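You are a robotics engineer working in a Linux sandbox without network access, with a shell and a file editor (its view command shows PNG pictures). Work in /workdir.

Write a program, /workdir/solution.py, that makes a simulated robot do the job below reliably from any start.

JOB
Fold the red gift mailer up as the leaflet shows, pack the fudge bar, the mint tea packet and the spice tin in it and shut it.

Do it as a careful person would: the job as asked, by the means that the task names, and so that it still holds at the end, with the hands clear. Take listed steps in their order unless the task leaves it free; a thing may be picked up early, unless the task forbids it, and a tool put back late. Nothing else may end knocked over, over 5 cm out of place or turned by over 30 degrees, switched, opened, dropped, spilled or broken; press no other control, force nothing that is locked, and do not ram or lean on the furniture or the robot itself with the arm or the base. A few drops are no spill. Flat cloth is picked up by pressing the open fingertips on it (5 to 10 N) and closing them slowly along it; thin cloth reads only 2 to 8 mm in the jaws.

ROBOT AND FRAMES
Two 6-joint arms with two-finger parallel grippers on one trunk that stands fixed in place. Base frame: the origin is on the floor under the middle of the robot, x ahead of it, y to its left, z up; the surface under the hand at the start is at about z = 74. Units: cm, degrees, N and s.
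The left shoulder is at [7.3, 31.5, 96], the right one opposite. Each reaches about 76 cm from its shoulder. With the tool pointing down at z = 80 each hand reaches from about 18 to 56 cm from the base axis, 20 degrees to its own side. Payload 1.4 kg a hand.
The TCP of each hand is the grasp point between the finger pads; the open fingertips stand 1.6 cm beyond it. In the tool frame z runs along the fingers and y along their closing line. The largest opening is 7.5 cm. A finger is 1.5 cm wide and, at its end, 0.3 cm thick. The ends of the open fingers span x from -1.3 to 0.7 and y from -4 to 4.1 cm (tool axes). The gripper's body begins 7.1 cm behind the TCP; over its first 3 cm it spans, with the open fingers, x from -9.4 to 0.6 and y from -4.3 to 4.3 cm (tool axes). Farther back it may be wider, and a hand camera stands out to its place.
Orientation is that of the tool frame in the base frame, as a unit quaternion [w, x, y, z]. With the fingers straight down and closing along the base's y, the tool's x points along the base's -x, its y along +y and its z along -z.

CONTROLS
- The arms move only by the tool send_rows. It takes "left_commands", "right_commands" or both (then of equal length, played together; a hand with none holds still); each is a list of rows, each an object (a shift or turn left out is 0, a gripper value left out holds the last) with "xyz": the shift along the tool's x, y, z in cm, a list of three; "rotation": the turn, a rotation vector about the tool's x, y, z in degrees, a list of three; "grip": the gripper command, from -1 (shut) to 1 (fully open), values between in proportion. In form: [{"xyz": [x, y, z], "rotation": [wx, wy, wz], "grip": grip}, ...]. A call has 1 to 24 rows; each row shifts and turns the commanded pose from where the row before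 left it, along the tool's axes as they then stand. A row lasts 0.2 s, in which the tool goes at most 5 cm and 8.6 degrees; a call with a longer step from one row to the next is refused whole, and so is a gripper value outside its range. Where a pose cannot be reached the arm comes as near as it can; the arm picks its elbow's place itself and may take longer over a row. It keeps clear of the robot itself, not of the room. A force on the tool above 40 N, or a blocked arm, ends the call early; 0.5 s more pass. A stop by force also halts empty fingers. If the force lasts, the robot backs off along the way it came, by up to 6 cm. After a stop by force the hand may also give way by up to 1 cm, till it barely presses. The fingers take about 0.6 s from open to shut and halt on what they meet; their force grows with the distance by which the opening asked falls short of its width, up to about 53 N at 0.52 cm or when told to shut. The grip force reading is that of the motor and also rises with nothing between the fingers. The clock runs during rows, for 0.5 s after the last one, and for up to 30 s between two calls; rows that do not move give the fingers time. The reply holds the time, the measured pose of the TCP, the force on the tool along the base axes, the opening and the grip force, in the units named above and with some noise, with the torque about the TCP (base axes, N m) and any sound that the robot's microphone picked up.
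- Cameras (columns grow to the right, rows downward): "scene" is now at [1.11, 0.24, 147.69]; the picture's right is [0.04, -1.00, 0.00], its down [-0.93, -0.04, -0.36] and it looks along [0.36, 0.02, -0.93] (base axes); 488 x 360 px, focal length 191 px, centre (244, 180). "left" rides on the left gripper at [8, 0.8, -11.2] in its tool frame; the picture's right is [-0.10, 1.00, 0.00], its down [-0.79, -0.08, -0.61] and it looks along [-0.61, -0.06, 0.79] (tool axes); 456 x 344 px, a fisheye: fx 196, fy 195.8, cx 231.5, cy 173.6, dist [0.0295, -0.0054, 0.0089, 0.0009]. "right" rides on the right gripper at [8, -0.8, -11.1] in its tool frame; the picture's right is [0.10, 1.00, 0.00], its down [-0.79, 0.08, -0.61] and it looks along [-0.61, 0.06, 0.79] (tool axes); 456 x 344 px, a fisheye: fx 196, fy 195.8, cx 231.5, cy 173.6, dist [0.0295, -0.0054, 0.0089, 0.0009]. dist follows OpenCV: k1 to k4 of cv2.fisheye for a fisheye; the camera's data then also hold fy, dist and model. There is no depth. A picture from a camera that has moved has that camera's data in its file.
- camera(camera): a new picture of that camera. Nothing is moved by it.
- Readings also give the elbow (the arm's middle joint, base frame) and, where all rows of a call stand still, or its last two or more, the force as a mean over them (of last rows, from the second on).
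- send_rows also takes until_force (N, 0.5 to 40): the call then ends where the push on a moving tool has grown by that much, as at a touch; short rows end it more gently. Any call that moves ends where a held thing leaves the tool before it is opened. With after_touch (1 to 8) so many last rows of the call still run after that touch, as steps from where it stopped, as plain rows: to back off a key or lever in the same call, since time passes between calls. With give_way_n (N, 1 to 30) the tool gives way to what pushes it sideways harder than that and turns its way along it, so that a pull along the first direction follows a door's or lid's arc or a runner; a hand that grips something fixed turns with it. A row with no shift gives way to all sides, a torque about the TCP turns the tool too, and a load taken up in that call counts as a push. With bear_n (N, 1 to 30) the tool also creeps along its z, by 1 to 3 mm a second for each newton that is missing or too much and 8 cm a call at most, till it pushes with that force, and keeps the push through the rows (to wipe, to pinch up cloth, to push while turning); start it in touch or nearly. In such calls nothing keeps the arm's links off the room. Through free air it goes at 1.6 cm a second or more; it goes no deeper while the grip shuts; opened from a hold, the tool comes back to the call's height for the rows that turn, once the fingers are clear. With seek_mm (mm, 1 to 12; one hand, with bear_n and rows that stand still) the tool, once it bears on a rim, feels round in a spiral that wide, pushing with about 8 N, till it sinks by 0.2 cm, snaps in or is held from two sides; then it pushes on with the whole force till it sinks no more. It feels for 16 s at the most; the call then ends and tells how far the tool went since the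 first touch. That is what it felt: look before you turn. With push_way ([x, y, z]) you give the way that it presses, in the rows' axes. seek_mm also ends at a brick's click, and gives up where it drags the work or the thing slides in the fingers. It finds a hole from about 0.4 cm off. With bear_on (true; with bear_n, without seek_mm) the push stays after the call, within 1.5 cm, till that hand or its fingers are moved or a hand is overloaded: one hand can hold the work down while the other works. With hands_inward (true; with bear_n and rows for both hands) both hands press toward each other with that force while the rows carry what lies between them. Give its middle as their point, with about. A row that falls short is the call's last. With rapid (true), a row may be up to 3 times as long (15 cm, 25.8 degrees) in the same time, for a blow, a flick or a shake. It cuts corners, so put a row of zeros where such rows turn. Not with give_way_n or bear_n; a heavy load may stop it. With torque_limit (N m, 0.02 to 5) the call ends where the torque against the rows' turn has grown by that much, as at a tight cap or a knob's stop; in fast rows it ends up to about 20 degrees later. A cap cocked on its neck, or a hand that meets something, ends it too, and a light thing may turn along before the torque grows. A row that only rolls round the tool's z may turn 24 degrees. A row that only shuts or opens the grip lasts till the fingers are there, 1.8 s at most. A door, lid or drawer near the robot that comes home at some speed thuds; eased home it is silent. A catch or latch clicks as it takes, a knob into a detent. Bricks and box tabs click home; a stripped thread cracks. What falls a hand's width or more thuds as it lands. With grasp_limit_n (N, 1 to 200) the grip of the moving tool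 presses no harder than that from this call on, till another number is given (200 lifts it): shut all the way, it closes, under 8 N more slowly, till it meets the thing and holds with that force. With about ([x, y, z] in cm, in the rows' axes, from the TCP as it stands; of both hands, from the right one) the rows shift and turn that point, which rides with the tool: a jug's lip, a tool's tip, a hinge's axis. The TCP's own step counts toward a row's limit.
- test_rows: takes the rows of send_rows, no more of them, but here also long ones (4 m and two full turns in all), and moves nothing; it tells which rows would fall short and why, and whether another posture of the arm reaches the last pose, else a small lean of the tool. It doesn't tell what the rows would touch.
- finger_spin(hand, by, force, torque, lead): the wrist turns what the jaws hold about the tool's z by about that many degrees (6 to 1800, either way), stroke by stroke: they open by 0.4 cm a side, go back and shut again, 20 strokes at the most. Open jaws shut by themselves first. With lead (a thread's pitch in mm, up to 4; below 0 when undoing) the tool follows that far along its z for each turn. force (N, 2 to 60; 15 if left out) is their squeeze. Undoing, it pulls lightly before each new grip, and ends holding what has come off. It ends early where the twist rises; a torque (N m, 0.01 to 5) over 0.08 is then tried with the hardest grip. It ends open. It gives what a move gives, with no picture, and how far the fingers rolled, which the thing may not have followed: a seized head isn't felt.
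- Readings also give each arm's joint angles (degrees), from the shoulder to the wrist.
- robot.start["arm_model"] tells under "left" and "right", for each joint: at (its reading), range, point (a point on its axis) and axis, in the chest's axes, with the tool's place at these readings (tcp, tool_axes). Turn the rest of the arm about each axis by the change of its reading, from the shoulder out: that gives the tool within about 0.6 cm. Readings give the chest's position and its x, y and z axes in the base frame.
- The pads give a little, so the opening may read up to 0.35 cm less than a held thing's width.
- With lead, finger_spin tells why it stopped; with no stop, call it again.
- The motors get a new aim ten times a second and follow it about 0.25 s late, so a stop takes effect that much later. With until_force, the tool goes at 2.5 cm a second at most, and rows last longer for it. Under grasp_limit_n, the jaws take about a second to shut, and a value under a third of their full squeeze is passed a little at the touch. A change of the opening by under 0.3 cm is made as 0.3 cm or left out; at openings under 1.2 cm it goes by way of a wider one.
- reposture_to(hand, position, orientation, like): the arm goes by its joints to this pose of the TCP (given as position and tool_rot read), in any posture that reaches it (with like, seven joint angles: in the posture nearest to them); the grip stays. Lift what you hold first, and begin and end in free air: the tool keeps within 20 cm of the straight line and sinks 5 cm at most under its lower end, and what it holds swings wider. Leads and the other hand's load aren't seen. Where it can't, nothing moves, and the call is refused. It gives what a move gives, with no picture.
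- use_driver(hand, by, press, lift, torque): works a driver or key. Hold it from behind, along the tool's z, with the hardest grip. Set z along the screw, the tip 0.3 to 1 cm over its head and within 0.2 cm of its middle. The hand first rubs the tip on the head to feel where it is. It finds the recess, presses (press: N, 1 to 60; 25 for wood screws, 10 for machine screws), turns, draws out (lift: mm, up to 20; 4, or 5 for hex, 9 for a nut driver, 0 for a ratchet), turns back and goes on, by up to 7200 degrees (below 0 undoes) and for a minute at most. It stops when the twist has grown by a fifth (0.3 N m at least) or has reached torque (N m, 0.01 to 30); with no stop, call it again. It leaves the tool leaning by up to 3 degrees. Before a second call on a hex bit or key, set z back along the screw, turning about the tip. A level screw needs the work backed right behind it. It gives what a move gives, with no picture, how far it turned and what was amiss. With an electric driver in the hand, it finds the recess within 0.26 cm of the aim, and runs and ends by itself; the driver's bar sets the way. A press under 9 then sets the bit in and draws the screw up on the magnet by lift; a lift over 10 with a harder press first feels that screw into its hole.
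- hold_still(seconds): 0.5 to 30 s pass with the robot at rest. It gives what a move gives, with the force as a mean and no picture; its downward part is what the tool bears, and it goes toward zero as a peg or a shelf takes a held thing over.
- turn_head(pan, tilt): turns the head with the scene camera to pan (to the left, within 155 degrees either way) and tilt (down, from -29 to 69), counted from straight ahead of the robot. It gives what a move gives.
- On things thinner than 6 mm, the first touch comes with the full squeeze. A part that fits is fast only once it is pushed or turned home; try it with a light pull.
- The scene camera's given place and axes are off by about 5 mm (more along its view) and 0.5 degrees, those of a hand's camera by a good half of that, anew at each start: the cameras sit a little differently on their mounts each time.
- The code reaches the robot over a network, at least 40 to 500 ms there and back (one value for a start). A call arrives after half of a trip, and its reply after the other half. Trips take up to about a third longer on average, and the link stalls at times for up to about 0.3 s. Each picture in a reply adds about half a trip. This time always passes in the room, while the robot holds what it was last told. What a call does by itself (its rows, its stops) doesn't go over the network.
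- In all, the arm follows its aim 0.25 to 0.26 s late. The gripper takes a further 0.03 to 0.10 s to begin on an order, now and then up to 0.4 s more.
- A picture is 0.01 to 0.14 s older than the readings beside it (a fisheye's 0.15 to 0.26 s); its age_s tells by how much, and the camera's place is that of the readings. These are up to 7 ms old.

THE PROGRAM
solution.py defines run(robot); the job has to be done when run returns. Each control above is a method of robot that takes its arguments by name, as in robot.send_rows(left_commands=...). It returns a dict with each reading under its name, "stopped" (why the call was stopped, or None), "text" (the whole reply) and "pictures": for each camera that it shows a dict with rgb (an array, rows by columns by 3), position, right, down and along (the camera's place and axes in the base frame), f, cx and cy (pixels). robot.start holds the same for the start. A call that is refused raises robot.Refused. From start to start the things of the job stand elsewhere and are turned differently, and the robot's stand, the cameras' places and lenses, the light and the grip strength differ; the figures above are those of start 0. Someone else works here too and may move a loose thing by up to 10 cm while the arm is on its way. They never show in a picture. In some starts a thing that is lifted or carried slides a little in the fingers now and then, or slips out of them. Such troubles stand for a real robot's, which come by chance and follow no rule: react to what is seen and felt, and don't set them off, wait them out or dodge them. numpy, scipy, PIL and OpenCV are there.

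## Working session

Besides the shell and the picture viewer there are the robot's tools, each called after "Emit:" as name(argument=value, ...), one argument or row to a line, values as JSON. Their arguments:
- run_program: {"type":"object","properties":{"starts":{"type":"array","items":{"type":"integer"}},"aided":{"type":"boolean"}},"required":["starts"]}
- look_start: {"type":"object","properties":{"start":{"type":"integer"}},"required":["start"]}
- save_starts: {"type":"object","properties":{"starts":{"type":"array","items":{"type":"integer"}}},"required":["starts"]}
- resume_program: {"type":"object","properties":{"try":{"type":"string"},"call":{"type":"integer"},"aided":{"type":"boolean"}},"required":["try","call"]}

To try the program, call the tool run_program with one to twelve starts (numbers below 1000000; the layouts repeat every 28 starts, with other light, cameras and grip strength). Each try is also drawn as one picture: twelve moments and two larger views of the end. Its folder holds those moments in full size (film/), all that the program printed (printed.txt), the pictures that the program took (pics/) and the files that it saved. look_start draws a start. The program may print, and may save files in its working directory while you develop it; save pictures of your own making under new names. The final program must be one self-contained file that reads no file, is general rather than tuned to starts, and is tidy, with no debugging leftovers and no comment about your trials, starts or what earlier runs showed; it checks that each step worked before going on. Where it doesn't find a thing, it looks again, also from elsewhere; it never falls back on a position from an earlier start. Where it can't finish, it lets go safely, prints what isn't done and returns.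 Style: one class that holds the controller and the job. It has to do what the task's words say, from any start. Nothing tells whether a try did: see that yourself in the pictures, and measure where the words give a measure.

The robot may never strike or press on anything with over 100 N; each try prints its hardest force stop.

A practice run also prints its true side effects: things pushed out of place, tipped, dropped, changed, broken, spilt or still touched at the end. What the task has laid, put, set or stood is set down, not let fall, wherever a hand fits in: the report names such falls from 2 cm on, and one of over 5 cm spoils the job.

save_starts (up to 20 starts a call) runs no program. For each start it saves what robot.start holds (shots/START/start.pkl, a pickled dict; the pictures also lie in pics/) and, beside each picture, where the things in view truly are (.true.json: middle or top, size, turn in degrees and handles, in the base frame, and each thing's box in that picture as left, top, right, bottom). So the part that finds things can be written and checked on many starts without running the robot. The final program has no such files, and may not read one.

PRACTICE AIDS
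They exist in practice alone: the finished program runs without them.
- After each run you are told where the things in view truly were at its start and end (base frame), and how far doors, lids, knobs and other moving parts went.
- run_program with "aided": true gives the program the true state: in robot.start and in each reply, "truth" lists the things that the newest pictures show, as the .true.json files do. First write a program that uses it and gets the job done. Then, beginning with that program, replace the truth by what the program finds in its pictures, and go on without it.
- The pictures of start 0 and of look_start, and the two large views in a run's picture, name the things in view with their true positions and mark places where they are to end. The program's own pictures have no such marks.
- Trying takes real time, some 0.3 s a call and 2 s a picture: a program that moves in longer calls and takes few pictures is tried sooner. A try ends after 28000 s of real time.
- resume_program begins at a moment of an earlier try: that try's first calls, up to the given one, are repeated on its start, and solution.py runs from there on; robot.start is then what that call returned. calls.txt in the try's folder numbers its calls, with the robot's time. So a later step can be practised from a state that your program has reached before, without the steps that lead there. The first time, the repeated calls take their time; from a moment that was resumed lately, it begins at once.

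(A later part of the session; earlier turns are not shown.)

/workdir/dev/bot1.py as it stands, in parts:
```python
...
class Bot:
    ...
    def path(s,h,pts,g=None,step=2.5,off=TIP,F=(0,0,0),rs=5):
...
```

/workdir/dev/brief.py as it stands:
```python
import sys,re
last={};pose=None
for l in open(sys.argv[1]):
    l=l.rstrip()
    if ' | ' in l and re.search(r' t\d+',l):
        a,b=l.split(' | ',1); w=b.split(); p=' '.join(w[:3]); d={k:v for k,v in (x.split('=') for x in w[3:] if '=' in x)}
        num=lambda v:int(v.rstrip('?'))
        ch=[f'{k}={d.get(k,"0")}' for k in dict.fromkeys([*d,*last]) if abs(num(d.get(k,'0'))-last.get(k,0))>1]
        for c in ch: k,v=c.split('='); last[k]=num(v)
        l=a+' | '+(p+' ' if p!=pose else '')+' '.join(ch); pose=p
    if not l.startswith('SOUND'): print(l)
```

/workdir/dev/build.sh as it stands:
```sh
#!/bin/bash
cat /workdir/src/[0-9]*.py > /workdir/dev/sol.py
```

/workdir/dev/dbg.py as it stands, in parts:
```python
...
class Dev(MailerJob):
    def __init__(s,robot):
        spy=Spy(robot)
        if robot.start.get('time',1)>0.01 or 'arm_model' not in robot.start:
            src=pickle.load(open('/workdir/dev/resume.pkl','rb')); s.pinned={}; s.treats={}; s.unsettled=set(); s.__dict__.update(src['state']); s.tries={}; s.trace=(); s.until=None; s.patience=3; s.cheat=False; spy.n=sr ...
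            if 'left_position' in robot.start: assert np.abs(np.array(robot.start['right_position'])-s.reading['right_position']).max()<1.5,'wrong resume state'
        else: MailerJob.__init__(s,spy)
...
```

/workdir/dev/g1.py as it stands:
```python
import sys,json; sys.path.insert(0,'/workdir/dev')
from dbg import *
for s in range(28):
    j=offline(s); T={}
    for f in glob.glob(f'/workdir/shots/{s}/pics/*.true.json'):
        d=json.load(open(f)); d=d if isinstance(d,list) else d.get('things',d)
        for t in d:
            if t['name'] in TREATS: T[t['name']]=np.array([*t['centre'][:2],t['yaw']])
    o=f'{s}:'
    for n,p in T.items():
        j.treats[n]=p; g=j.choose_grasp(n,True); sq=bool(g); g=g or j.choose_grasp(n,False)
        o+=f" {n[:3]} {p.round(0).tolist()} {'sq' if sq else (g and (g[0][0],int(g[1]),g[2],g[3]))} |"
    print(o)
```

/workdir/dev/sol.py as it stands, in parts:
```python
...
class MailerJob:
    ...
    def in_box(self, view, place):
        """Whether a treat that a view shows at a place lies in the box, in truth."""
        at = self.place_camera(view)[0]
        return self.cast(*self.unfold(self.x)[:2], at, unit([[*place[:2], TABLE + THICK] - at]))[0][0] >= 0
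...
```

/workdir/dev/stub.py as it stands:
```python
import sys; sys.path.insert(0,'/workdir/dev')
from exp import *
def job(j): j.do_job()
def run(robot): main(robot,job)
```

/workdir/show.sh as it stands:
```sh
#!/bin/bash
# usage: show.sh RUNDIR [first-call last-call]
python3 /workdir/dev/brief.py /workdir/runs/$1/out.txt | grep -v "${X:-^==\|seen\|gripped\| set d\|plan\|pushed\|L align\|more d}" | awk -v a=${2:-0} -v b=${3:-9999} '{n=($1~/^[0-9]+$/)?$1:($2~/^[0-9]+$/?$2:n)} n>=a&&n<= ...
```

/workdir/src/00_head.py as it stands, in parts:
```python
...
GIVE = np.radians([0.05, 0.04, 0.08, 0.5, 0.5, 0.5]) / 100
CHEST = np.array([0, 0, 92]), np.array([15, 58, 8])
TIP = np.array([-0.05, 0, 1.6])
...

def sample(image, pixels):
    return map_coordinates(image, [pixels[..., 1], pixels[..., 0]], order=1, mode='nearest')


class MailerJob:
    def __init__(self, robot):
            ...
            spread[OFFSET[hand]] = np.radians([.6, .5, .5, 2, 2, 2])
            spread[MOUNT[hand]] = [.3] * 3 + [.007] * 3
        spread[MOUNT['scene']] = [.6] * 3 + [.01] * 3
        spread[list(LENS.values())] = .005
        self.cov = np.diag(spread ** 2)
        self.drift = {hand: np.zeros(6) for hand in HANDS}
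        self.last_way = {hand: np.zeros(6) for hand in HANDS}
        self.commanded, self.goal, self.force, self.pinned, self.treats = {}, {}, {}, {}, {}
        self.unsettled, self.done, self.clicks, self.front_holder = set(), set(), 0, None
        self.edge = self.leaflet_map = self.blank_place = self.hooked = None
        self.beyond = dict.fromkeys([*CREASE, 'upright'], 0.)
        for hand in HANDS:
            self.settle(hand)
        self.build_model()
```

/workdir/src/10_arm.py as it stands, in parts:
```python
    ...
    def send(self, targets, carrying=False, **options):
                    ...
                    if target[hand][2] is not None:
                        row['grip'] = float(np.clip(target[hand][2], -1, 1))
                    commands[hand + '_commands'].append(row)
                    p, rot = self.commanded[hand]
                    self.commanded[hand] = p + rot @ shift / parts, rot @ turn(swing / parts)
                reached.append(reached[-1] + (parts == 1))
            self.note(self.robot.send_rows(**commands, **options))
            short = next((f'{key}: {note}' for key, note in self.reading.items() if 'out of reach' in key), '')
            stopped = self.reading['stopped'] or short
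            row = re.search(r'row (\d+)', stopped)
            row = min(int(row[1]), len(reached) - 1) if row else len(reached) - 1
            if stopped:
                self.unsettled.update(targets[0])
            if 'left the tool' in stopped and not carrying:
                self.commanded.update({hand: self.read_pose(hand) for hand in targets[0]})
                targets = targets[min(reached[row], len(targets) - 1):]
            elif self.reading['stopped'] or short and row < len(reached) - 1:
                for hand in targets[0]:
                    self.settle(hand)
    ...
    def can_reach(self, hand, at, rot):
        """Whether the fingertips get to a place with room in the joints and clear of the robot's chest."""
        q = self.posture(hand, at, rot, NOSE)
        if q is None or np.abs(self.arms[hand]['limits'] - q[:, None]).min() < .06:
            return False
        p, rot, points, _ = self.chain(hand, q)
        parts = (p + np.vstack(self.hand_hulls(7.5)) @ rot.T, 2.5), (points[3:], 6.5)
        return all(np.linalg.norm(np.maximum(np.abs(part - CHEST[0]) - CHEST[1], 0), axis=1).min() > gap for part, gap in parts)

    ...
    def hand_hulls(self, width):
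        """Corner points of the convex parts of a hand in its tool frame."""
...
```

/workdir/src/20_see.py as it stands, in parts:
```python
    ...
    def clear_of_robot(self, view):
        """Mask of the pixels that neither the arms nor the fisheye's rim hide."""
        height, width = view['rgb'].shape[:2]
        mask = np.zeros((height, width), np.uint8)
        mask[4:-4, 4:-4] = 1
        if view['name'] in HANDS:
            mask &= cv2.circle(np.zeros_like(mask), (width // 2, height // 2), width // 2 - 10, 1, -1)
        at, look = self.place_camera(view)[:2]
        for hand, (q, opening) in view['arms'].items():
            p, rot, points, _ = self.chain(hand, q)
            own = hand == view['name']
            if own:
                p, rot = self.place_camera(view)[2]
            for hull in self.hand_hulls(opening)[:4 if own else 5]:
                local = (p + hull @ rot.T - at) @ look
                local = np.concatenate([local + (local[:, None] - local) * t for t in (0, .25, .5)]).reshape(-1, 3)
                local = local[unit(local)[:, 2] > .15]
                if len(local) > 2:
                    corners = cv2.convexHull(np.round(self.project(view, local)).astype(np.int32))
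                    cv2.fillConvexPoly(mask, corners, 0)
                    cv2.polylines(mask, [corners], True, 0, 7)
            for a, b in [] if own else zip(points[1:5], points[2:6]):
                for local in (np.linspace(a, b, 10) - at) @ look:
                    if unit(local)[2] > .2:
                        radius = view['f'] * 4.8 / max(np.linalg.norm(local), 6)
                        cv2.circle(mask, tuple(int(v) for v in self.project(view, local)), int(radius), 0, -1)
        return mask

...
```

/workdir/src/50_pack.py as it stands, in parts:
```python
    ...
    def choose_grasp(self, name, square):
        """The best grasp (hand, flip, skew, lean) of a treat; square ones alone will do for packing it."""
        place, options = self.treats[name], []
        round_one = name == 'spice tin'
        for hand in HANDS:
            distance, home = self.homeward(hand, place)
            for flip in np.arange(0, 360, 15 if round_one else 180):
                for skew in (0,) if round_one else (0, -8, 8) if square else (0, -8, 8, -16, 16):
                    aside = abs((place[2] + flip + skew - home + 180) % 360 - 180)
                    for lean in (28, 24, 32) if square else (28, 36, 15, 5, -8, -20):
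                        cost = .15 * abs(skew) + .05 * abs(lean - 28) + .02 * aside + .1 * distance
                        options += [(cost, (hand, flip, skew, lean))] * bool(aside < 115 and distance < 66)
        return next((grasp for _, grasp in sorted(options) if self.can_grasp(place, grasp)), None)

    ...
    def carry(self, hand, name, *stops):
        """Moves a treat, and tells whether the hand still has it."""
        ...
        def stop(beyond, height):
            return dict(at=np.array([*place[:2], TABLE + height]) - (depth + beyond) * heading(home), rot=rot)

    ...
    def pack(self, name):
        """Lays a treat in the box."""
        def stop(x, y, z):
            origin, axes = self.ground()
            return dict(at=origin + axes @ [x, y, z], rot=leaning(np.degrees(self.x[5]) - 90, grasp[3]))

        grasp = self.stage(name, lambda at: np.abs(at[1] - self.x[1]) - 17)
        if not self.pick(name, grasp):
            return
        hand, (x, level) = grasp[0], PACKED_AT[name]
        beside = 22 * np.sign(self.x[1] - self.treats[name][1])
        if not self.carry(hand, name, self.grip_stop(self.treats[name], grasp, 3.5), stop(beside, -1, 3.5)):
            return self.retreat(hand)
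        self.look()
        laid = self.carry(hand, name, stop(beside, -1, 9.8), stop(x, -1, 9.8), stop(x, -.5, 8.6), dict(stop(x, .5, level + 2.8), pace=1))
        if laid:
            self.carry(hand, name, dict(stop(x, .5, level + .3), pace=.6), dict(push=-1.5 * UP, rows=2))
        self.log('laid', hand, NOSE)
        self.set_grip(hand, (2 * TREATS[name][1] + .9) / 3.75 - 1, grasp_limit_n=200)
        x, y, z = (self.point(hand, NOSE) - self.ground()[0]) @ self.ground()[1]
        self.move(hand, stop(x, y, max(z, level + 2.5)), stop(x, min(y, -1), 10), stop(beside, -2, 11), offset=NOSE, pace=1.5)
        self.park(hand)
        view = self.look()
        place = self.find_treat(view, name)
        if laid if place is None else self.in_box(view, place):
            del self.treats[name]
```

View /workdir/v/a.png

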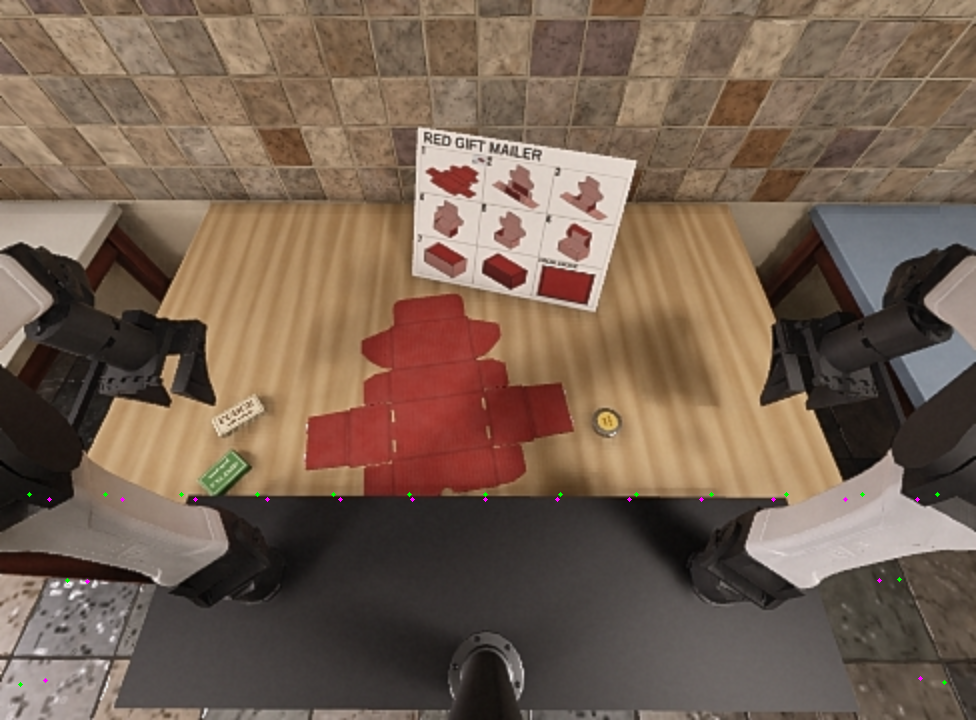

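```bash
cd /workdir; python3 - <<'E'
import sys; sys.path.insert(0,'/workdir/dev'); from ed import *
sub('src/00_head.py','np.array([15, 58, 8])','np.array([15, 40, 8])',
'''def sample(image, pixels):''','''def filled(corners):
    """Points on all the lines between some corners."""
    return np.concatenate([corners + (corners[:, None] - corners) * t for t in (0, .25, .5)]).reshape(-1, 3)


def sample(image, pixels):''')
sub('src/10_arm.py',"parts = (p + np.vstack(self.hand_hulls(7.5)) @ rot.T, 2.5), (points[3:], 6.5)","parts = [(p + filled(hull) @ rot.T, 2.5) for hull in self.hand_hulls(7.5)] + [(points[3:], 6.5)]")
sub('src/20_see.py',"""                local = (p + hull @ rot.T - at) @ look
                local = np.concatenate([local + (local[:, None] - local) * t for t in (0, .25, .5)]).reshape(-1, 3)
""","""                local = (p + filled(hull) @ rot.T - at) @ look
""")
sub('src/50_pack.py',"(28, 36, 15, 5, -8, -20)","(28, 36, 15, 5, -8, -20, -32)")
E
bash dev/build.sh; python3 dev/g1.py | grep "None\|('"; cat src/35_push.py
```

```text
2: fud [24.0, 38.0, -154.0] ('l', 0, 0, -20) | min [40.0, 45.0, -33.0] sq | spi [33.0, -22.0, -150.0] sq |
4: fud [53.0, 41.0, -31.0] sq | min [68.0, 34.0, -96.0] None | spi [46.0, -17.0, 94.0] sq |
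6: fud [53.0, 24.0, 93.0] sq | min [70.0, 13.0, 30.0] None | spi [42.0, -40.0, 91.0] sq |
10: fud [48.0, 47.0, -93.0] sq | min [30.0, 44.0, -156.0] ('l', 0, 0, 5) | spi [48.0, -20.0, 95.0] sq |
13: fud [66.0, 35.0, -103.0] None | min [53.0, 32.0, 35.0] sq | spi [55.0, -17.0, -122.0] sq |
17: fud [33.0, 42.0, -168.0] ('l', 0, 0, 15) | min [42.0, 28.0, -42.0] sq | spi [51.0, -27.0, -121.0] sq |
23: fud [33.0, 23.0, 168.0] ('l', 0, 0, 15) | min [44.0, 34.0, 10.0] sq | spi [40.0, -31.0, 176.0] sq |
25: fud [74.0, 42.0, -56.0] None | min [51.0, 32.0, 89.0] sq | spi [38.0, -23.0, 86.0] sq |
27: fud [30.0, 40.0, 15.0] ('l', 180, 0, 5) | min [46.0, 42.0, 136.0] sq | spi [28.0, -31.0, 37.0] sq |

    # ---------------------------------------------------------------- pushing the blank into place

    def outline(self):
        """Points round the flat blank, as complex numbers."""
        half = np.array([4 - 13j, 11.6 - 12.5j, 14 - 11j, 24.2 - 5j, 24.2, 24.2 + 5j, 14 + 11j, 14.3 + 21.2j, 7.3 + 29.3j, 3 + 30.6j])
        return np.r_[half, -half.conj()]

    def look_up(self, values, places):
        """Reads a map on the half-centimetre table grid at complex places."""
        return values[np.clip(2 * places.imag + 140, 0, 279).astype(int), np.clip(2 * places.real - 10, 0, 179).astype(int)]

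    def leaflet_gap(self, place, yaw):
        return self.look_up(self.leaflet_map, place[..., None] + np.exp(1j * yaw)[..., None] * self.outline()).min(-1)

    def work_place(self):
        """The pose (place, yaw) nearest to the best one that leaves room between the table's edge and the leaflet."""
        x, y, yaw = np.meshgrid(np.arange(35, 44, .5), np.arange(-6, 6.1), [-90, -94, -98])
        gap = self.leaflet_gap(x + 1j * y, np.radians(yaw))
        cost = (np.abs(x - 39) + .2 * np.abs(y) + .1 * (-90 - yaw) + 5 * np.maximum(x - 39.5 + (yaw + 90) / 2.5, 0)
                + 3 * np.maximum(self.edge[0] + 10.5 - x, 0) + 3 * np.maximum(1.5 - gap, 0))
        best = cost.argmin()
        return x.flat[best] + 1j * y.flat[best], np.radians(yaw.flat[best])

    def misplaced(self, place, yaw, goal, slack=1.):
        """How many cm the blank has to go till it is near enough to a goal."""
        off, swing = place - goal[0], (yaw - goal[1] + np.pi) % (2 * np.pi) - np.pi
        return (np.hypot(np.maximum(np.abs(off.real) - slack, 0), np.maximum(np.abs(off.imag) - 2 * slack, 0))
                + SLIDE_RADIUS * np.maximum(np.abs(swing) - np.radians(2.5) * slack, 0) + np.maximum(34.4 - place.real, 0))

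    def slide(self, contact, force, length):
        """The blank's shift and turn in its own frame, when a finger at a contact pushes it for some length."""
        spin = ((contact - SLIDE_CENTRE).conj() * force).imag / SLIDE_RADIUS ** 2
        length = length / np.abs(force + 1j * spin * (contact - SLIDE_CENTRE))
        angle = spin * length
        return (force - 1j * spin * SLIDE_CENTRE) * length * np.exp(.5j * angle) * np.sinc(angle / (2 * np.pi)), angle

    def plan_pushes(self, goal, obstacles=(), sides_only=False, failed=()):
        """Beam search for strokes (hand, contact, inward, force, length, place, yaw) that bring the blank to a goal."""
        grid = self.table_grid(.5, 0)
        places = grid[..., 0] + 1j * grid[..., 1]
        free = np.min([np.abs(places - complex(*at[:2])) for at in obstacles] + [np.full(places.shape, 99.)], 0)
        gap = min(self.leaflet_gap(*goal) - .8, 2)
        card_cost = 8 * np.maximum(gap - self.leaflet_map, 0) + 8 * np.maximum(12 - grid[..., 0], 0) + 4 * np.maximum(5.5 - free, 0)
        barred = (self.from_edge(grid) < 2) | (grid[..., 0] < 23) | (self.leaflet_map < 6) | (free < 6.5)

        def finger_cost(hand, at, way):
            out = at - complex(*self.arms[hand]['points'][0, :2])
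            too_far = np.abs(out) + 6 * np.clip(.5 + (way * out.conj()).real / np.abs(out), 0, 1.2) > 59
            return 999 * (too_far | self.look_up(barred, at)) + .1 * np.maximum(SIDE[hand] * at.imag, 0)

        spots = [(complex(side * x, y), np.exp(1j * np.radians(90 + side * (way - 90))), np.exp(1j * np.radians(slant)))
                 for (x, y), way in PUSH_PLACES for side in (1, -1) for slant in (-10, 0, 10) if x > 20 or not sides_only]
        contact, inward, slant = np.array(spots).T[..., None]
        lengths = np.array([1, 2, 3.5, 6, 9, 13])
        effort = 3 + .1 * lengths + sum(5 * (np.abs(contact - spot) < 3) for spot in failed) + np.zeros(contact.shape)
        shift, spin = self.slide(contact, inward * slant, lengths)
        place, yaw, spent, plans = np.array([complex(*self.x[:2])]), self.x[5:6], np.zeros(1), [[]]
        visited = np.zeros(0)
        for _ in range(14):
            facing = np.exp(1j * yaw)[:, None, None]
            to_place, to_yaw = place[:, None, None] + facing * shift, yaw[:, None, None] + spin
            to_facing = np.exp(1j * to_yaw)
            landing = place[:, None, None] + facing * (contact - 2 * inward)
            by_hand = np.array([np.maximum(finger_cost(hand, to_place + to_facing * contact, to_facing * inward),
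                                           finger_cost(hand, landing, facing * inward)) for hand in HANDS])
            by_hand = np.maximum.accumulate(by_hand, -1)
            middle = to_place + to_facing * SLIDE_CENTRE
            strain = (self.look_up(card_cost, to_place[..., None] + to_facing[..., None] * self.outline()).max(-1)
                      + 8 * np.maximum(self.edge[0] + 8 - middle.real, 0))
            cost = spent[:, None, None] + effort + by_hand.min(0) + np.maximum.accumulate(strain, -1)
            left = self.misplaced(to_place, to_yaw, goal, .5)
            order = np.argsort(cost + left + 3 * (left > 0), None)[:20000]
            cells = np.round(middle / 1.5) + 1000 * np.round(to_yaw * 10)
            order = order[~np.isin(cells.flat[order], visited) | (left.flat[order] == 0)]
            order = order[np.sort(np.unique(cells.flat[order], return_index=True)[1])[:100]]
            visited = np.r_[visited, cells.flat[order]]
            plans = [plans[i] + [(HANDS[by_hand[:, i, k, n].argmin()], contact[k, 0], inward[k, 0], (inward * slant)[k, 0], lengths[n],
                                  to_place[i, k, n], to_yaw[i, k, n])] for i, k, n in zip(*np.unravel_index(order, cost.shape))]
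            place, yaw, spent = to_place.flat[order], to_yaw.flat[order], cost.flat[order]
            if left.flat[order[0]] == 0:
                break
        self.plan_cost = spent[0], left.flat[order[0]]
        return plans[0]

    def stroke(self, hand, contact, inward, force, length):
        """Sets the shut fingers on the table beside the blank and pushes it along an arc."""
        def stop(at, height=0., **more):
            return dict(at=np.array([at.real, at.imag, TABLE + height]), rot=rot, **more)

        shift, spin = self.slide(contact, force, np.linspace(0, length, 2 + int(length / 3)))
        path = np.r_[contact - 2 * inward, shift + np.exp(1j * spin) * (contact - .5 * inward)]
        path = complex(*self.x[:2]) + np.exp(1j * self.x[5]) * path
        ways, ahead = np.exp(1j * np.angle(np.diff(path))), np.degrees(np.angle(path[-1] - path[0]))
        options = []
        for aside in range(-90, 91, 30):
            for lean, forward in ((32, 0), (32, 12), (20, 12), (20, 24), (10, 24)):
                rot = about(heading(ahead + 90), forward) @ leaning(ahead + aside, lean)
                q = self.posture(hand, **stop(path[1]))
                if q is not None:
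                    sinking = self.compliance(hand, q, NOSE)[2]
                    jamming = sinking @ heading(ahead) / sinking[2]
                    options.append((max(jamming, -.3) + .2 * abs(q[5]) + .005 * forward, len(options), rot))
        for cost, _, rot in sorted(options):
            if all(self.can_reach(hand, **stop(at, height)) for at in path[[0, -1]] for height in (0, 8)):
                break
        else:
            return
        self.reach(hand, stop(path[0], 8), offset=NOSE, grip=-1)
        self.move(hand, stop(path[0], 2), stop(path[0], pace=.5), dict(push=-3 * UP, rows=2),
                  *[stop(at, pace=.8, push=(1.2 * way.real, 1.2 * way.imag, -3)) for at, way in zip(path[1:], ways)], offset=NOSE)
        self.log(f'pushed {np.degrees(np.arctan2(rot[1, 0], rot[0, 0])) - ahead:.0f} {cost:.2f}', hand, NOSE)
        lag = ((path[-1] - complex(*self.point(hand, NOSE)[:2])) / ways[-1]).real
        if lag > .4:
            self.move(hand, stop(path[-1] + min(lag, 2) * ways[-1], pace=.5, push=self.force[hand]), offset=NOSE)
            self.log('more', hand, NOSE)
        self.move(hand, stop(path[-1] - .7 * ways[-1], .3, pace=.7), stop(path[-1] - ways[-1], 8), offset=NOSE)

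    def align(self, goal):
        """Pushes the blank, stroke by stroke, till it lies at a goal. Once it is creased, its sides alone are pushed."""
        hand, failed = None, []
        for count in range(24):
            if self.misplaced(complex(*self.x[:2]), self.x[5], goal, 1 + .05 * count) == 0:
                return self.park(*HANDS)
            plan = self.plan_pushes(goal, self.treats.values(), self.angle('back') > 5, failed)
            *push, place, yaw = plan[0]
            if hand not in (None, push[0]):
                self.park(hand)
            hand, before = push[0], self.x[[0, 1, 5]]
            self.log(f'plan {len(plan)} {np.round(self.plan_cost, 1)} {hand} {push[1]:.1f} {push[4]} to {place:.1f} {np.degrees(yaw):.0f}')
            self.stroke(*push)
            self.x[[0, 1, 5]] = place.real, place.imag, yaw
            self.look(3)
            if np.abs((self.x[[0, 1, 5]] - before) * [1, 1, SLIDE_RADIUS]).max() < .15 * push[4]:
                failed.append(push[1])
        raise Trouble('the blank does not go where it is pushed')
```

```bash
cd /workdir; X=zzz W=220 ./show.sh 091_start2 385 412; grep -h "STOP" runs/09[01]*/out.txt runs/08*/out.txt | grep -v "left the tool" | cut -c1-150
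```

```text
391 L crease_side<close_side [-0.3,0.6,0.3 lbe+6] | lt=3 li=14 rw=0
391 >> the left side is not latched | 
== 391 call 391 t=707.1
393 opened d -12.7,7.7,13.5 at -12.8,7.6,13.2 F 1,-9,3 | 39.1,-0.4,74.1 -90 t0 back=85 lw=-22 lid=0
398 L open_wing<close_side [-0.3,0.6,0.2] | back=88 lid=4 lbe=97? lw=-8
STOP 400 stopped in row 5 (left hand): the force on the tool passed i [-1.4, -2.7, -0.7] [0.5, 0.1, 2.7]
400 TROUBLE stopped in row 5 (left hand): the force on the tool passed its limit at 40 N (the readings are from after the stop); the commanded pose is now the measured one | 39.1,-0.4,74.2 -90 t0 li=16
411 L insist<insist [-0.2,0.5,0.4 lbe+5] | 39.1,-0.4,74.1 -90 t0 lbe=92 lid=0
411 >> the left side is not latched | 
== 411 call 411 t=738.6
STOP 161 stopped in row 6 (right hand): the force on the tool passed its limit at 40 N (the readings are from after the stop); the commanded pose is n
STOP 436 stopped in row 6 (right hand): the force on the tool passed its limit at 40 N (the readings are from after the stop); the commanded pose is n
STOP 400 stopped in row 5 (left hand): the force on the tool passed i [-1.4, -2.7, -0.7] [0.5, 0.1, 2.7]
STOP 192 stopped in row 3 (left hand): the force on the tool passed its limit at 40 N (the readings are from after the stop); the commanded pose is no
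```

```bash
cd /workdir; grep -B2 -A1 "STOP.*force" runs/09[01]*/out.txt runs/08*/out.txt | cut -c1-230 | sed 's/stopped in row/row/; s/the force on the tool passed its limit.*one//'; tail -5 runs/091_start2/printed.txt; sed -n 398,402p runs/091_start2/calls.txt
```

```text
runs/090_start1/out.txt-159 >> the front wall is not up | 39.5,-1.1,74.3 -88 t2 back=2
runs/090_start1/out.txt-== 159 call 159 t=286.5
runs/090_start1/out.txt:STOP 161 row 6 (right hand): 
runs/090_start1/out.txt-161 TROUBLE row 6 (right hand):  | 39.5,-1.1,74.2 -88 t0 
--
runs/090_start2/out.txt-434 L align<align [] | 31.9,1.2,74.2 -93 t0 flap=3?
runs/090_start2/out.txt-434 plan 14 [43.4  6.6] right 21.5+5.2j 1.0 to 31.7+1.6j 265 | 31.9,1.2,74.2 -93 t0 flap=3?
runs/090_start2/out.txt:STOP 436 row 6 (right hand): 
runs/090_start2/out.txt-436 TROUBLE row 6 (right hand):  | 31.9,1.3,74.2 -93 t0 
--
runs/091_start2/out.txt-393 opened d -12.7,7.7,13.5 at -12.8,7.6,13.2 F 1,-9,3 | 39.1,-0.4,74.1 -90 t0 front=91 back=85 lfe=92 lbe=92 lw=-22 lt=3 li=14? rfe=89? rbe=90 ro=90 rt=80 ri=99
runs/091_start2/out.txt-398 L open_wing<close_side [-0.3,0.6,0.2] | 39.1,-0.4,74.1 -90 t0 front=91 back=88 lid=4 lfe=92 lbe=97? lw=-8 lt=3 li=14 rfe=89? rbe=89 ro=90 rt=80 ri=99
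runs/091_start2/out.txt:STOP 400 row 5 (left hand): the force on the tool passed i [-1.4, -2.7, -0.7] [0.5, 0.1, 2.7]
runs/091_start2/out.txt-400 TROUBLE row 5 (left hand):  | 39.1,-0.4,74.2 -90 t0 front=91 b
--
runs/081_start0/out.txt-190 hold 21 d 4.0,4.0,0.3 at 4.5,3.5,0.0 F -1,0,24 | 36.5,-0.5,74.1 -86 t0 front=13 back=24
runs/081_start0/out.txt-NOTE 191 the right forearm leant on something, up to 5 N 
runs/081_start0/out.txt:STOP 192 row 3 (left hand): 
runs/081_start0/out.txt-192 TROUBLE row 3 (left hand):  | 32.1,-7.3,74.2 -50 t0 front=12 l
398 717.6 s camera
399 720.4 s send_rows
400 721.8 s send_rows
401 722.9 s send_rows
402 723.9 s send_rows
```

```bash
cd /workdir; python3 - <<'E'
import sys; sys.path.insert(0,'/workdir/dev'); from ed import *
sub('src/00_head.py',"self.unsettled, self.done, self.clicks, self.front_holder = set(), set(), 0, None","self.unsettled, self.done, self.clicks, self.clearance, self.front_holder = set(), set(), 0, 0., None")
sub('src/10_arm.py',"axis=1).min() > gap for part, gap in parts)","axis=1).min() > gap + self.clearance\n                   for part, gap in parts)",
"            stopped = self.reading['stopped'] or short\n","            stopped = self.reading['stopped'] or short\n            self.clearance = min(self.clearance + .7 * ('body' in short), 3)\n")
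sub('src/50_pack.py',"""        laid = self.carry(hand, name, stop(beside, -1, 9.8), stop(x, -1, 9.8), stop(x, -.5, 8.6), dict(stop(x, .5, level + 2.8), pace=1))
        if laid:
""","""        if self.carry(hand, name, stop(beside, -1, 9.8), stop(x, -1, 9.8), stop(x, -.5, 8.6), dict(stop(x, .5, level + 2.8), pace=1)):
""","        if laid if place is None else self.in_box(view, place):","        if abs(x) < 9 if place is None else self.in_box(view, place):")
sub('dev/dbg.py',"s.pinned={}; s.treats={};","s.pinned={}; s.clearance=0; s.treats={};")
E
bash dev/build.sh; cp dev/stub.py solution.py
```

```text
(no output)
```

Emit:
run_program(
  starts=[3,5,9,8,11,12,14,15,16,17,18,19],
  aided=true,
)

```text
start 3: the program ran to its end; ended at 1088 s after 605 calls; force stops 0; side effects: none; picture: runs/094_start3/film.png
truly, at the start (base frame, cm): red gift mailer middle [32.0, 8.9, 74.1], turned -81.0 degrees; fudge bar middle [33.2, 46.3, 74.9], turned -52.0 degrees; red gift mailer inside top [32.3, 8.9, 74.3], turned -81.0 degrees; mint tea packet middle [22.3, 45.7, 74.9], turned 142.0 degrees; spice tin middle [32.0, -22.1, 74.9], turned -170.0 degrees; red gift mailer right front ear middle [24.7, -3.9, 74.1], turned to -0.0 degrees (shut 90.0, open 0.0); red gift mailer front wall middle [22.8, 7.4, 74.1], turned to 0.0 degrees (shut 90.0, open 0.0); red gift mailer right outer wall middle [34.0, -4.0, 74.1], turned to -0.0 degrees (shut 90.0, open 0.0); red gift mailer right wall top middle [34.6, -7.9, 74.1], turned to 0.0 degrees (shut 90.0, open 0.0); red gift mailer left inner wall middle [28.7, 29.5, 74.1], turned to 0.0 degrees (shut 90.0, open 0.0); red gift mailer right inner wall middle [35.2, -11.8, 74.1], turned to 0.0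 degrees (shut 90.0, open 0.0); red gift mailer right back ear middle [42.8, -1.1, 74.1], turned to 0.0 degrees (shut 90.0, open 0.0); red gift mailer left wall top middle [29.3, 25.6, 74.1], turned to 0.0 degrees (shut 90.0, open 0.0); red gift mailer back wall middle [41.2, 10.3, 74.1], turned to -0.0 degrees (shut 90.0, open 0.0); red gift mailer left front ear middle [21.1, 18.8, 74.1], turned to -0.0 degrees (shut 90.0, open 0.0); red gift mailer left outer wall middle [29.9, 21.7, 74.1], turned to -0.0 degrees (shut 90.0, open 0.0)
truly, at the end (base frame, cm): red gift mailer middle [40.3, 0.5, 74.1], turned -88.0 degrees; red gift mailer left wall top middle [40.0, 9.5, 81.5], turned to 81.4 degrees (shut 90.0, open 0.0); red gift mailer right wall top middle [40.5, -8.5, 81.5], turned to 80.9 degrees (shut 90.0, open 0.0); red gift mailer left outer wall middle [40.0, 9.9, 77.8], turned to 89.7 degrees (shut 90.0, open 0.0); red gift mailer left inner wall middle [40.0, 9.2, 78.0], turned to 98.0 degrees (shut 90.0, open 0.0); red gift mailer right outer wall middle [40.5, -8.8, 77.8], turned to 89.7 degrees (shut 90.0, open 0.0); red gift mailer left lid wing middle [40.3, 8.2, 78.6], turned to 100.9 degrees (shut 90.0, open 0.0); red gift mailer right inner wall middle [40.5, -8.1, 78.0], turned to 98.5 degrees (shut 90.0, open 0.0); red gift mailer right lid wing middle [40.7, -7.6, 78.5], turned to 91.7 degrees (shut 90.0, open 0.0)
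truly, parts that move: red gift mailer right front ear turns from 90 (shut) to 0 (open) degrees: -0 at the start, -7.1 to 157 on the way, 89.5 at the end; red gift mailer front wall turns from 90 (shut) to 0 (open) degrees: 0 at the start, 0 to 138.6 on the way, 89.4 at the end; red gift mailer right outer wall turns from 90 (shut) to 0 (open) degrees: -0 at the start, -1.4 to 90.4 on the way, 89.7 at the end; red gift mailer right wall top turns from 90 (shut) to 0 (open) degrees: 0 at the start, -1.4 to 98.2 on the way, 80.9 at the end; red gift mailer left inner wall turns from 90 (shut) to 0 (open) degrees: 0 at the start, -0.9 to 108.4 on the way, 98 at the end; red gift mailer right inner wall turns from 90 (shut) to 0 (open) degrees: 0 at the start, -1 to 106.2 on the way, 98.5 at the end; red gift mailer right back ear turns from 90 (shut) to 0 (open) degrees: 0 at the start, -50.7 to 155.6 on the way, 89.5 at the end; red gift mailer left wall top turns from 90 (shut) to 0 (open) degrees: 0 at the start, -1.1 to 97.9 on the way, 81.4 at the end

start 5: the program ran to its end; ended at 957 s after 551 calls; force stops 0; side effects: none; picture: runs/094_start5/film.png
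truly, at the start (base frame, cm): red gift mailer middle [42.3, -3.7, 74.1], turned -69.0 degrees; fudge bar middle [47.4, 34.4, 74.9], turned -78.0 degrees; red gift mailer inside top [42.7, -3.5, 74.3], turned -69.0 degrees; mint tea packet middle [53.6, 23.7, 74.9], turned -162.0 degrees; spice tin middle [46.4, -38.4, 74.9], turned -138.0 degrees; red gift mailer left inner wall middle [35.0, 15.9, 74.1], turned to 0.0 degrees (shut 90.0, open 0.0); red gift mailer left wall top middle [36.3, 12.2, 74.1], turned to 0.0 degrees (shut 90.0, open 0.0); red gift mailer left outer wall middle [37.7, 8.5, 74.1], turned to -0.0 degrees (shut 90.0, open 0.0); red gift mailer left front ear middle [29.7, 3.9, 74.1], turned to -0.0 degrees (shut 90.0, open 0.0); red gift mailer front wall middle [33.6, -6.9, 74.1], turned to -0.0 degrees (shut 90.0, open 0.0); red gift mailer right front ear middle [37.8, -17.7, 74.1], turned to -0.0 degrees (shut 90.0, open 0.0); red gift mailer left back ear middle [46.8, 10.3, 74.1], turned to 0.0 degrees (shut 90.0, open 0.0); red gift mailer right outer wall middle [46.9, -15.8, 74.1], turned to -0.0 degrees (shut 90.0, open 0.0); red gift mailer right wall top middle [48.3, -19.6, 74.1], turned to 0.0 degrees (shut 90.0, open 0.0); red gift mailer back wall middle [51.0, -0.4, 74.1], turned to -0.0 degrees (shut 90.0, open 0.0); red gift mailer right inner wall middle [49.6, -23.2, 74.1], turned to 0.0 degrees (shut 90.0, open 0.0)
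truly, at the end (base frame, cm): red gift mailer middle [40.0, -2.0, 74.1], turned -89.0 degrees; red gift mailer right wall top middle [40.2, -11.0, 81.5], turned to 80.6 degrees (shut 90.0, open 0.0); red gift mailer right outer wall middle [40.2, -11.4, 77.8], turned to 89.7 degrees (shut 90.0, open 0.0); red gift mailer right inner wall middle [40.2, -10.6, 78.0], turned to 98.8 degrees (shut 90.0, open 0.0); red gift mailer right lid wing middle [40.4, -9.7, 78.5], turned to 99.8 degrees (shut 90.0, open 0.0); red gift mailer left wall top middle [39.8, 7.0, 81.5], turned to 80.8 degrees (shut 90.0, open 0.0); red gift mailer left outer wall middle [39.8, 7.3, 77.8], turned to 89.7 degrees (shut 90.0, open 0.0); red gift mailer left inner wall middle [39.9, 6.6, 78.0], turned to 98.6 degrees (shut 90.0, open 0.0); red gift mailer left lid wing middle [40.1, 5.8, 78.5], turned to 98.8 degrees (shut 90.0, open 0.0)
truly, parts that move: red gift mailer left inner wall turns from 90 (shut) to 0 (open) degrees: 0 at the start, 0 to 110.6 on the way, 98.6 at the end; red gift mailer left wall top turns from 90 (shut) to 0 (open) degrees: 0 at the start, -0.3 to 98 on the way, 80.8 at the end; red gift mailer left outer wall turns from 90 (shut) to 0 (open) degrees: -0 at the start, -1.5 to 90.4 on the way, 89.7 at the end; red gift mailer left front ear turns from 90 (shut) to 0 (open) degrees: -0 at the start, -14.2 to 154.5 on the way, 89.5 at the end; red gift mailer front wall turns from 90 (shut) to 0 (open) degrees: -0 at the start, -0 to 142 on the way, 89.4 at the end; red gift mailer right front ear turns from 90 (shut) to 0 (open) degrees: -0 at the start, -14.2 to 155.8 on the way, 89.5 at the end; red gift mailer left back ear turns from 90 (shut) to 0 (open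) degrees: 0 at the start, -76.6 to 151.8 on the way, 89.5 at the end; red gift mailer right outer wall turns from 90 (shut) to 0 (open) degrees: -0 at the start, -0 to 90.4 on the way, 89.7 at the end

start 9: the program ran to its end; ended at 1111 s after 591 calls; force stops 0; side effects: none; picture: runs/094_start9/film.png
truly, at the start (base frame, cm): red gift mailer middle [44.6, -9.6, 74.1], turned -86.0 degrees; fudge bar middle [38.5, 28.9, 74.9], turned -105.0 degrees; red gift mailer inside top [45.0, -9.6, 74.3], turned -86.0 degrees; mint tea packet middle [47.4, 33.6, 74.9], turned 167.0 degrees; spice tin middle [42.6, -42.5, 74.9], turned 147.0 degrees; red gift mailer right front ear middle [36.2, -21.7, 74.1], turned to -0.0 degrees (shut 90.0, open 0.0); red gift mailer front wall middle [35.3, -10.2, 74.1], turned to 0.0 degrees (shut 90.0, open 0.0); red gift mailer left front ear middle [34.6, 1.3, 74.1], turned to -0.0 degrees (shut 90.0, open 0.0); red gift mailer left inner wall middle [43.1, 11.2, 74.1], turned to 0.0 degrees (shut 90.0, open 0.0); red gift mailer left wall top middle [43.4, 7.3, 74.1], turned to 0.0 degrees (shut 90.0, open 0.0); red gift mailer right outer wall middle [45.5, -22.6, 74.1], turned to -0.0 degrees (shut 90.0, open 0.0); red gift mailer left outer wall middle [43.7, 3.4, 74.1], turned to -0.0 degrees (shut 90.0, open 0.0); red gift mailer right wall top middle [45.7, -26.6, 74.1], turned to 0.0 degrees (shut 90.0, open 0.0); red gift mailer right inner wall middle [46.0, -30.5, 74.1], turned to 0.0 degrees (shut 90.0, open 0.0); red gift mailer right back ear middle [54.5, -20.5, 74.1], turned to 0.0 degrees (shut 90.0, open 0.0); red gift mailer back wall middle [53.9, -9.0, 74.1], turned to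 -0.0 degrees (shut 90.0, open 0.0)
truly, at the end (base frame, cm): red gift mailer middle [38.7, -2.4, 74.1], turned -93.0 degrees; red gift mailer right wall top middle [38.3, -11.4, 81.5], turned to 80.1 degrees (shut 90.0, open 0.0); red gift mailer right outer wall middle [38.3, -11.7, 77.8], turned to 89.7 degrees (shut 90.0, open 0.0); red gift mailer right inner wall middle [38.3, -11.0, 78.0], turned to 99.2 degrees (shut 90.0, open 0.0); red gift mailer left wall top middle [39.1, 6.6, 81.5], turned to 80.0 degrees (shut 90.0, open 0.0); red gift mailer right lid wing middle [38.5, -10.2, 78.5], turned to 99.4 degrees (shut 90.0, open 0.0); red gift mailer left outer wall middle [39.1, 6.9, 77.8], turned to 89.7 degrees (shut 90.0, open 0.0); red gift mailer left inner wall middle [39.1, 6.2, 78.0], turned to 99.3 degrees (shut 90.0, open 0.0); red gift mailer left lid wing middle [39.3, 5.6, 78.5], turned to 93.0 degrees (shut 90.0, open 0.0)
truly, parts that move: red gift mailer right front ear turns from 90 (shut) to 0 (open) degrees: -0 at the start, -9.8 to 153.7 on the way, 89.5 at the end; red gift mailer front wall turns from 90 (shut) to 0 (open) degrees: 0 at the start, 0 to 139.9 on the way, 89.4 at the end; red gift mailer left front ear turns from 90 (shut) to 0 (open) degrees: -0 at the start, -9.8 to 155.2 on the way, 89.5 at the end; red gift mailer left inner wall turns from 90 (shut) to 0 (open) degrees: 0 at the start, -1 to 110.9 on the way, 99.3 at the end; red gift mailer left wall top turns from 90 (shut) to 0 (open) degrees: 0 at the start, -1.3 to 96.9 on the way, 80 at the end; red gift mailer right outer wall turns from 90 (shut) to 0 (open) degrees: -0 at the start, -0 to 90.4 on the way, 89.7 at the end; red gift mailer left outer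 wall turns from 90 (shut) to 0 (open) degrees: -0 at the start, -1.6 to 90.6 on the way, 89.7 at the end; red gift mailer right wall top turns from 90 (shut) to 0 (open) degrees: 0 at the start, 0 to 98.6 on the way, 80.1 at the end

start 8: the program ran to its end; ended at 1245 s after 620 calls; force stops 0; side effects: none; picture: runs/094_start8/film.png
truly, at the start (base frame, cm): red gift mailer middle [39.3, -12.5, 74.1], turned 44.0 degrees; fudge bar middle [31.4, 40.2, 74.9], turned 157.0 degrees; red gift mailer inside top [39.0, -12.2, 74.3], turned 44.0 degrees; mint tea packet middle [49.2, 18.9, 74.9], turned 148.0 degrees; spice tin middle [43.1, -42.5, 74.9], turned 145.0 degrees; red gift mailer left outer wall middle [29.9, -21.4, 74.1], turned to -0.0 degrees (shut 90.0, open 0.0); red gift mailer left front ear middle [37.3, -27.0, 74.1], turned to -0.0 degrees (shut 90.0, open 0.0); red gift mailer left wall top middle [27.0, -24.2, 74.1], turned to 0.0 degrees (shut 90.0, open 0.0); red gift mailer left back ear middle [24.6, -13.8, 74.1], turned to 0.0 degrees (shut 90.0, open 0.0); red gift mailer front wall middle [45.7, -19.2, 74.1], turned to 0.0 degrees (shut 90.0, open 0.0); red gift mailer left inner wall middle [24.1, -26.9, 74.1], turned to 0.0 degrees (shut 90.0, open 0.0); red gift mailer back wall middle [32.9, -5.7, 74.1], turned to -0.0 degrees (shut 90.0, open 0.0); red gift mailer tuck flap middle [20.6, 7.3, 74.1], turned to -0.0 degrees (shut 90.0, open 0.0); red gift mailer lid middle [26.6, 0.9, 74.1], turned to -0.0 degrees (shut 90.0, open 0.0); red gift mailer right lid wing middle [34.5, 8.4, 74.1], turned to 0.0 degrees (shut 90.0, open 0.0); red gift mailer left lid wing middle [18.7, -6.6, 74.1], turned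 to 0.0 degrees (shut 90.0, open 0.0)
truly, at the end (base frame, cm): red gift mailer middle [39.8, -0.9, 74.1], turned -89.0 degrees; red gift mailer right wall top middle [39.9, -9.9, 81.5], turned to 80.1 degrees (shut 90.0, open 0.0); red gift mailer left wall top middle [39.7, 8.1, 81.5], turned to 80.2 degrees (shut 90.0, open 0.0); red gift mailer right outer wall middle [39.9, -10.2, 77.8], turned to 89.7 degrees (shut 90.0, open 0.0); red gift mailer left outer wall middle [39.7, 8.4, 77.8], turned to 89.7 degrees (shut 90.0, open 0.0); red gift mailer right inner wall middle [39.9, -9.5, 78.0], turned to 99.3 degrees (shut 90.0, open 0.0); red gift mailer left inner wall middle [39.7, 7.7, 78.0], turned to 99.2 degrees (shut 90.0, open 0.0); red gift mailer right lid wing middle [40.1, -8.7, 78.5], turned to 99.4 degrees (shut 90.0, open 0.0); red gift mailer left lid wing middle [39.9, 6.9, 78.5], turned to 98.3 degrees (shut 90.0, open 0.0)
truly, parts that move: red gift mailer left outer wall turns from 90 (shut) to 0 (open) degrees: -0 at the start, -0 to 90.4 on the way, 89.7 at the end; red gift mailer left front ear turns from 90 (shut) to 0 (open) degrees: -0 at the start, -9.2 to 162.7 on the way, 89.5 at the end; red gift mailer left wall top turns from 90 (shut) to 0 (open) degrees: 0 at the start, -0.2 to 97.8 on the way, 80.2 at the end; red gift mailer left back ear turns from 90 (shut) to 0 (open) degrees: 0 at the start, -74.4 to 150.6 on the way, 89.5 at the end; red gift mailer front wall turns from 90 (shut) to 0 (open) degrees: 0 at the start, 0 to 139.6 on the way, 89.3 at the end; red gift mailer left inner wall turns from 90 (shut) to 0 (open) degrees: 0 at the start, -0.1 to 108.4 on the way, 99.2 at the end; red gift mailer back wall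 turns from 90 (shut) to 0 (open) degrees: -0 at the start, -0 to 161.2 on the way, 91 at the end; red gift mailer tuck flap turns from 90 (shut) to 0 (open) degrees: -0 at the start, -0 to 123.4 on the way, 88.2 at the end

start 11: the program ran to its end; ended at 1043 s after 563 calls; force stops 0; side effects: none; picture: runs/094_start11/film.png
truly, at the start (base frame, cm): red gift mailer middle [42.5, -6.0, 74.1], turned -52.0 degrees; fudge bar middle [44.5, 17.1, 74.9], turned -98.0 degrees; red gift mailer inside top [42.8, -5.7, 74.3], turned -52.0 degrees; mint tea packet middle [63.1, 32.0, 74.9], turned -51.0 degrees; spice tin middle [42.5, -30.5, 74.9], turned -80.0 degrees; red gift mailer front wall middle [35.1, -11.6, 74.1], turned to 0.0 degrees (shut 90.0, open 0.0); red gift mailer right front ear middle [42.3, -20.7, 74.1], turned to -0.0 degrees (shut 90.0, open 0.0); red gift mailer right outer wall middle [50.4, -16.2, 74.1], turned to -0.0 degrees (shut 90.0, open 0.0); red gift mailer left front ear middle [28.2, -2.5, 74.1], turned to -0.0 degrees (shut 90.0, open 0.0); red gift mailer right wall top middle [52.9, -19.4, 74.1], turned to 0.0 degrees (shut 90.0, open 0.0); red gift mailer left outer wall middle [34.5, 4.3, 74.1], turned to -0.0 degrees (shut 90.0, open 0.0); red gift mailer right inner wall middle [55.3, -22.5, 74.1], turned to 0.0 degrees (shut 90.0, open 0.0); red gift mailer back wall middle [49.8, -0.2, 74.1], turned to -0.0 degrees (shut 90.0, open 0.0); red gift mailer right back ear middle [56.8, -9.4, 74.1], turned to 0.0 degrees (shut 90.0, open 0.0); red gift mailer left wall top middle [32.0, 7.5, 74.1], turned to 0.0 degrees (shut 90.0, open 0.0); red gift mailer left back ear middle [42.6, 8.8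, 74.1], turned to 0.0 degrees (shut 90.0, open 0.0)
truly, at the end (base frame, cm): red gift mailer middle [39.4, -0.7, 74.1], turned -89.0 degrees; red gift mailer left wall top middle [39.2, 8.3, 81.5], turned to 80.4 degrees (shut 90.0, open 0.0); red gift mailer right wall top middle [39.6, -9.7, 81.5], turned to 80.4 degrees (shut 90.0, open 0.0); red gift mailer left outer wall middle [39.2, 8.6, 77.8], turned to 89.7 degrees (shut 90.0, open 0.0); red gift mailer left inner wall middle [39.2, 7.9, 78.0], turned to 98.9 degrees (shut 90.0, open 0.0); red gift mailer right outer wall middle [39.6, -10.1, 77.8], turned to 89.7 degrees (shut 90.0, open 0.0); red gift mailer right inner wall middle [39.6, -9.4, 78.0], turned to 98.9 degrees (shut 90.0, open 0.0); red gift mailer left lid wing middle [39.4, 7.0, 78.6], turned to 99.8 degrees (shut 90.0, open 0.0); red gift mailer right lid wing middle [39.8, -8.9, 78.5], turned to 90.9 degrees (shut 90.0, open 0.0)
truly, parts that move: red gift mailer front wall turns from 90 (shut) to 0 (open) degrees: 0 at the start, 0 to 140 on the way, 89.4 at the end; red gift mailer right front ear turns from 90 (shut) to 0 (open) degrees: -0 at the start, -10.1 to 157 on the way, 89.5 at the end; red gift mailer right outer wall turns from 90 (shut) to 0 (open) degrees: -0 at the start, -0 to 90.4 on the way, 89.7 at the end; red gift mailer left front ear turns from 90 (shut) to 0 (open) degrees: -0 at the start, -10.1 to 156.9 on the way, 89.5 at the end; red gift mailer right wall top turns from 90 (shut) to 0 (open) degrees: 0 at the start, -0.9 to 99.2 on the way, 80.4 at the end; red gift mailer left outer wall turns from 90 (shut) to 0 (open) degrees: -0 at the start, -1.7 to 90.4 on the way, 89.7 at the end; red gift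 mailer right inner wall turns from 90 (shut) to 0 (open) degrees: 0 at the start, -0.6 to 111 on the way, 98.9 at the end; red gift mailer back wall turns from 90 (shut) to 0 (open) degrees: -0 at the start, -0 to 161.8 on the way, 91 at the end

start 12: the program ran to its end; ended at 1008 s after 536 calls; force stops 0; side effects: none; picture: runs/094_start12/film.png
truly, at the start (base frame, cm): red gift mailer middle [42.2, 1.8, 74.1], turned -96.0 degrees; fudge bar middle [56.1, 19.9, 74.9], turned 15.0 degrees; red gift mailer inside top [42.6, 1.8, 74.3], turned -96.0 degrees; mint tea packet middle [46.1, 33.8, 74.9], turned 78.0 degrees; spice tin middle [44.4, -36.0, 74.9], turned -123.0 degrees; red gift mailer right front ear middle [31.9, -8.7, 74.1], turned to -0.0 degrees (shut 90.0, open 0.0); red gift mailer right wall top middle [40.5, -15.1, 74.1], turned to 0.0 degrees (shut 90.0, open 0.0); red gift mailer right outer wall middle [40.9, -11.1, 74.1], turned to -0.0 degrees (shut 90.0, open 0.0); red gift mailer right inner wall middle [40.1, -19.0, 74.1], turned to 0.0 degrees (shut 90.0, open 0.0); red gift mailer front wall middle [33.0, 2.8, 74.1], turned to -0.0 degrees (shut 90.0, open 0.0); red gift mailer right back ear middle [50.1, -10.6, 74.1], turned to 0.0 degrees (shut 90.0, open 0.0); red gift mailer back wall middle [51.5, 0.8, 74.1], turned to -0.0 degrees (shut 90.0, open 0.0); red gift mailer left front ear middle [34.3, 14.2, 74.1], turned to -0.0 degrees (shut 90.0, open 0.0); red gift mailer right lid wing middle [59.4, -11.0, 74.1], turned to 0.0 degrees (shut 90.0, open 0.0); red gift mailer left outer wall middle [43.6, 14.7, 74.1], turned to -0.0 degrees (shut 90.0, open 0.0); red gift mailer lid middle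 [60.6, -0.1, 74.1], turned to -0.0 degrees (shut 90.0, open 0.0)
truly, at the end (base frame, cm): red gift mailer middle [40.7, 0.0, 74.1], turned -91.0 degrees; fudge bar middle [39.7, 42.9, 74.9], turned 21.0 degrees; red gift mailer inside top [41.1, 0.0, 74.3], turned -91.0 degrees; mint tea packet middle [51.5, 43.7, 74.9], turned 17.0 degrees; spice tin middle [47.9, -41.4, 74.9], turned -123.0 degrees; red gift mailer right inner wall middle [40.4, -16.1, 83.5], turned to 10.2 degrees (shut 90.0, open 0.0); red gift mailer right wall top middle [40.4, -14.3, 80.0], turned to 3.2 degrees (shut 90.0, open 0.0); red gift mailer left lid wing middle [46.2, 10.8, 86.9], turned to 0.3 degrees (shut 90.0, open 0.0); red gift mailer right outer wall middle [40.5, -11.7, 76.9], turned to 49.6 degrees (shut 90.0, open 0.0); red gift mailer right lid wing middle [46.3, -11.0, 86.9], turned to -9.5 degrees (shut 90.0, open 0.0); red gift mailer left wall top middle [40.9, 9.0, 81.5], turned to 80.2 degrees (shut 90.0, open 0.0); red gift mailer left outer wall middle [40.9, 9.3, 77.8], turned to 89.7 degrees (shut 90.0, open 0.0); red gift mailer left inner wall middle [40.9, 8.6, 78.0], turned to 99.1 degrees (shut 90.0, open 0.0); red gift mailer right front ear middle [37.5, -8.7, 77.6], turned to 95.4 degrees (shut 90.0, open 0.0); red gift mailer right back ear middle [43.8, -9.1, 77.7], turned to 89.4 degrees (shut 90.0, open 0.0)
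truly, parts that move: red gift mailer right front ear turns from 90 (shut) to 0 (open) degrees: -0 at the start, -8.7 to 161 on the way, 95.4 at the end; red gift mailer right wall top turns from 90 (shut) to 0 (open) degrees: 0 at the start, -1 to 15 on the way, 3.2 at the end; red gift mailer right outer wall turns from 90 (shut) to 0 (open) degrees: -0 at the start, -0 to 90.6 on the way, 49.6 at the end; red gift mailer right inner wall turns from 90 (shut) to 0 (open) degrees: 0 at the start, -0.9 to 35.1 on the way, 10.2 at the end; red gift mailer front wall turns from 90 (shut) to 0 (open) degrees: -0 at the start, -0 to 139.3 on the way, 91 at the end; red gift mailer right back ear turns from 90 (shut) to 0 (open) degrees: 0 at the start, -40.3 to 152 on the way, 89.4 at the end; red gift mailer back wall turns from 90 (shut) to 0 (open) degrees: -0 at the start, -0 to 151.6 on the way, 88.2 at the end; red gift mailer left front ear turns from 90 (shut) to 0 (open) degrees: -0 at the start, -8.7 to 160.1 on the way, 89.5 at the end

start 14: the program ran to its end; ended at 990 s after 563 calls; force stops 0; side effects: none; picture: runs/094_start14/film.png
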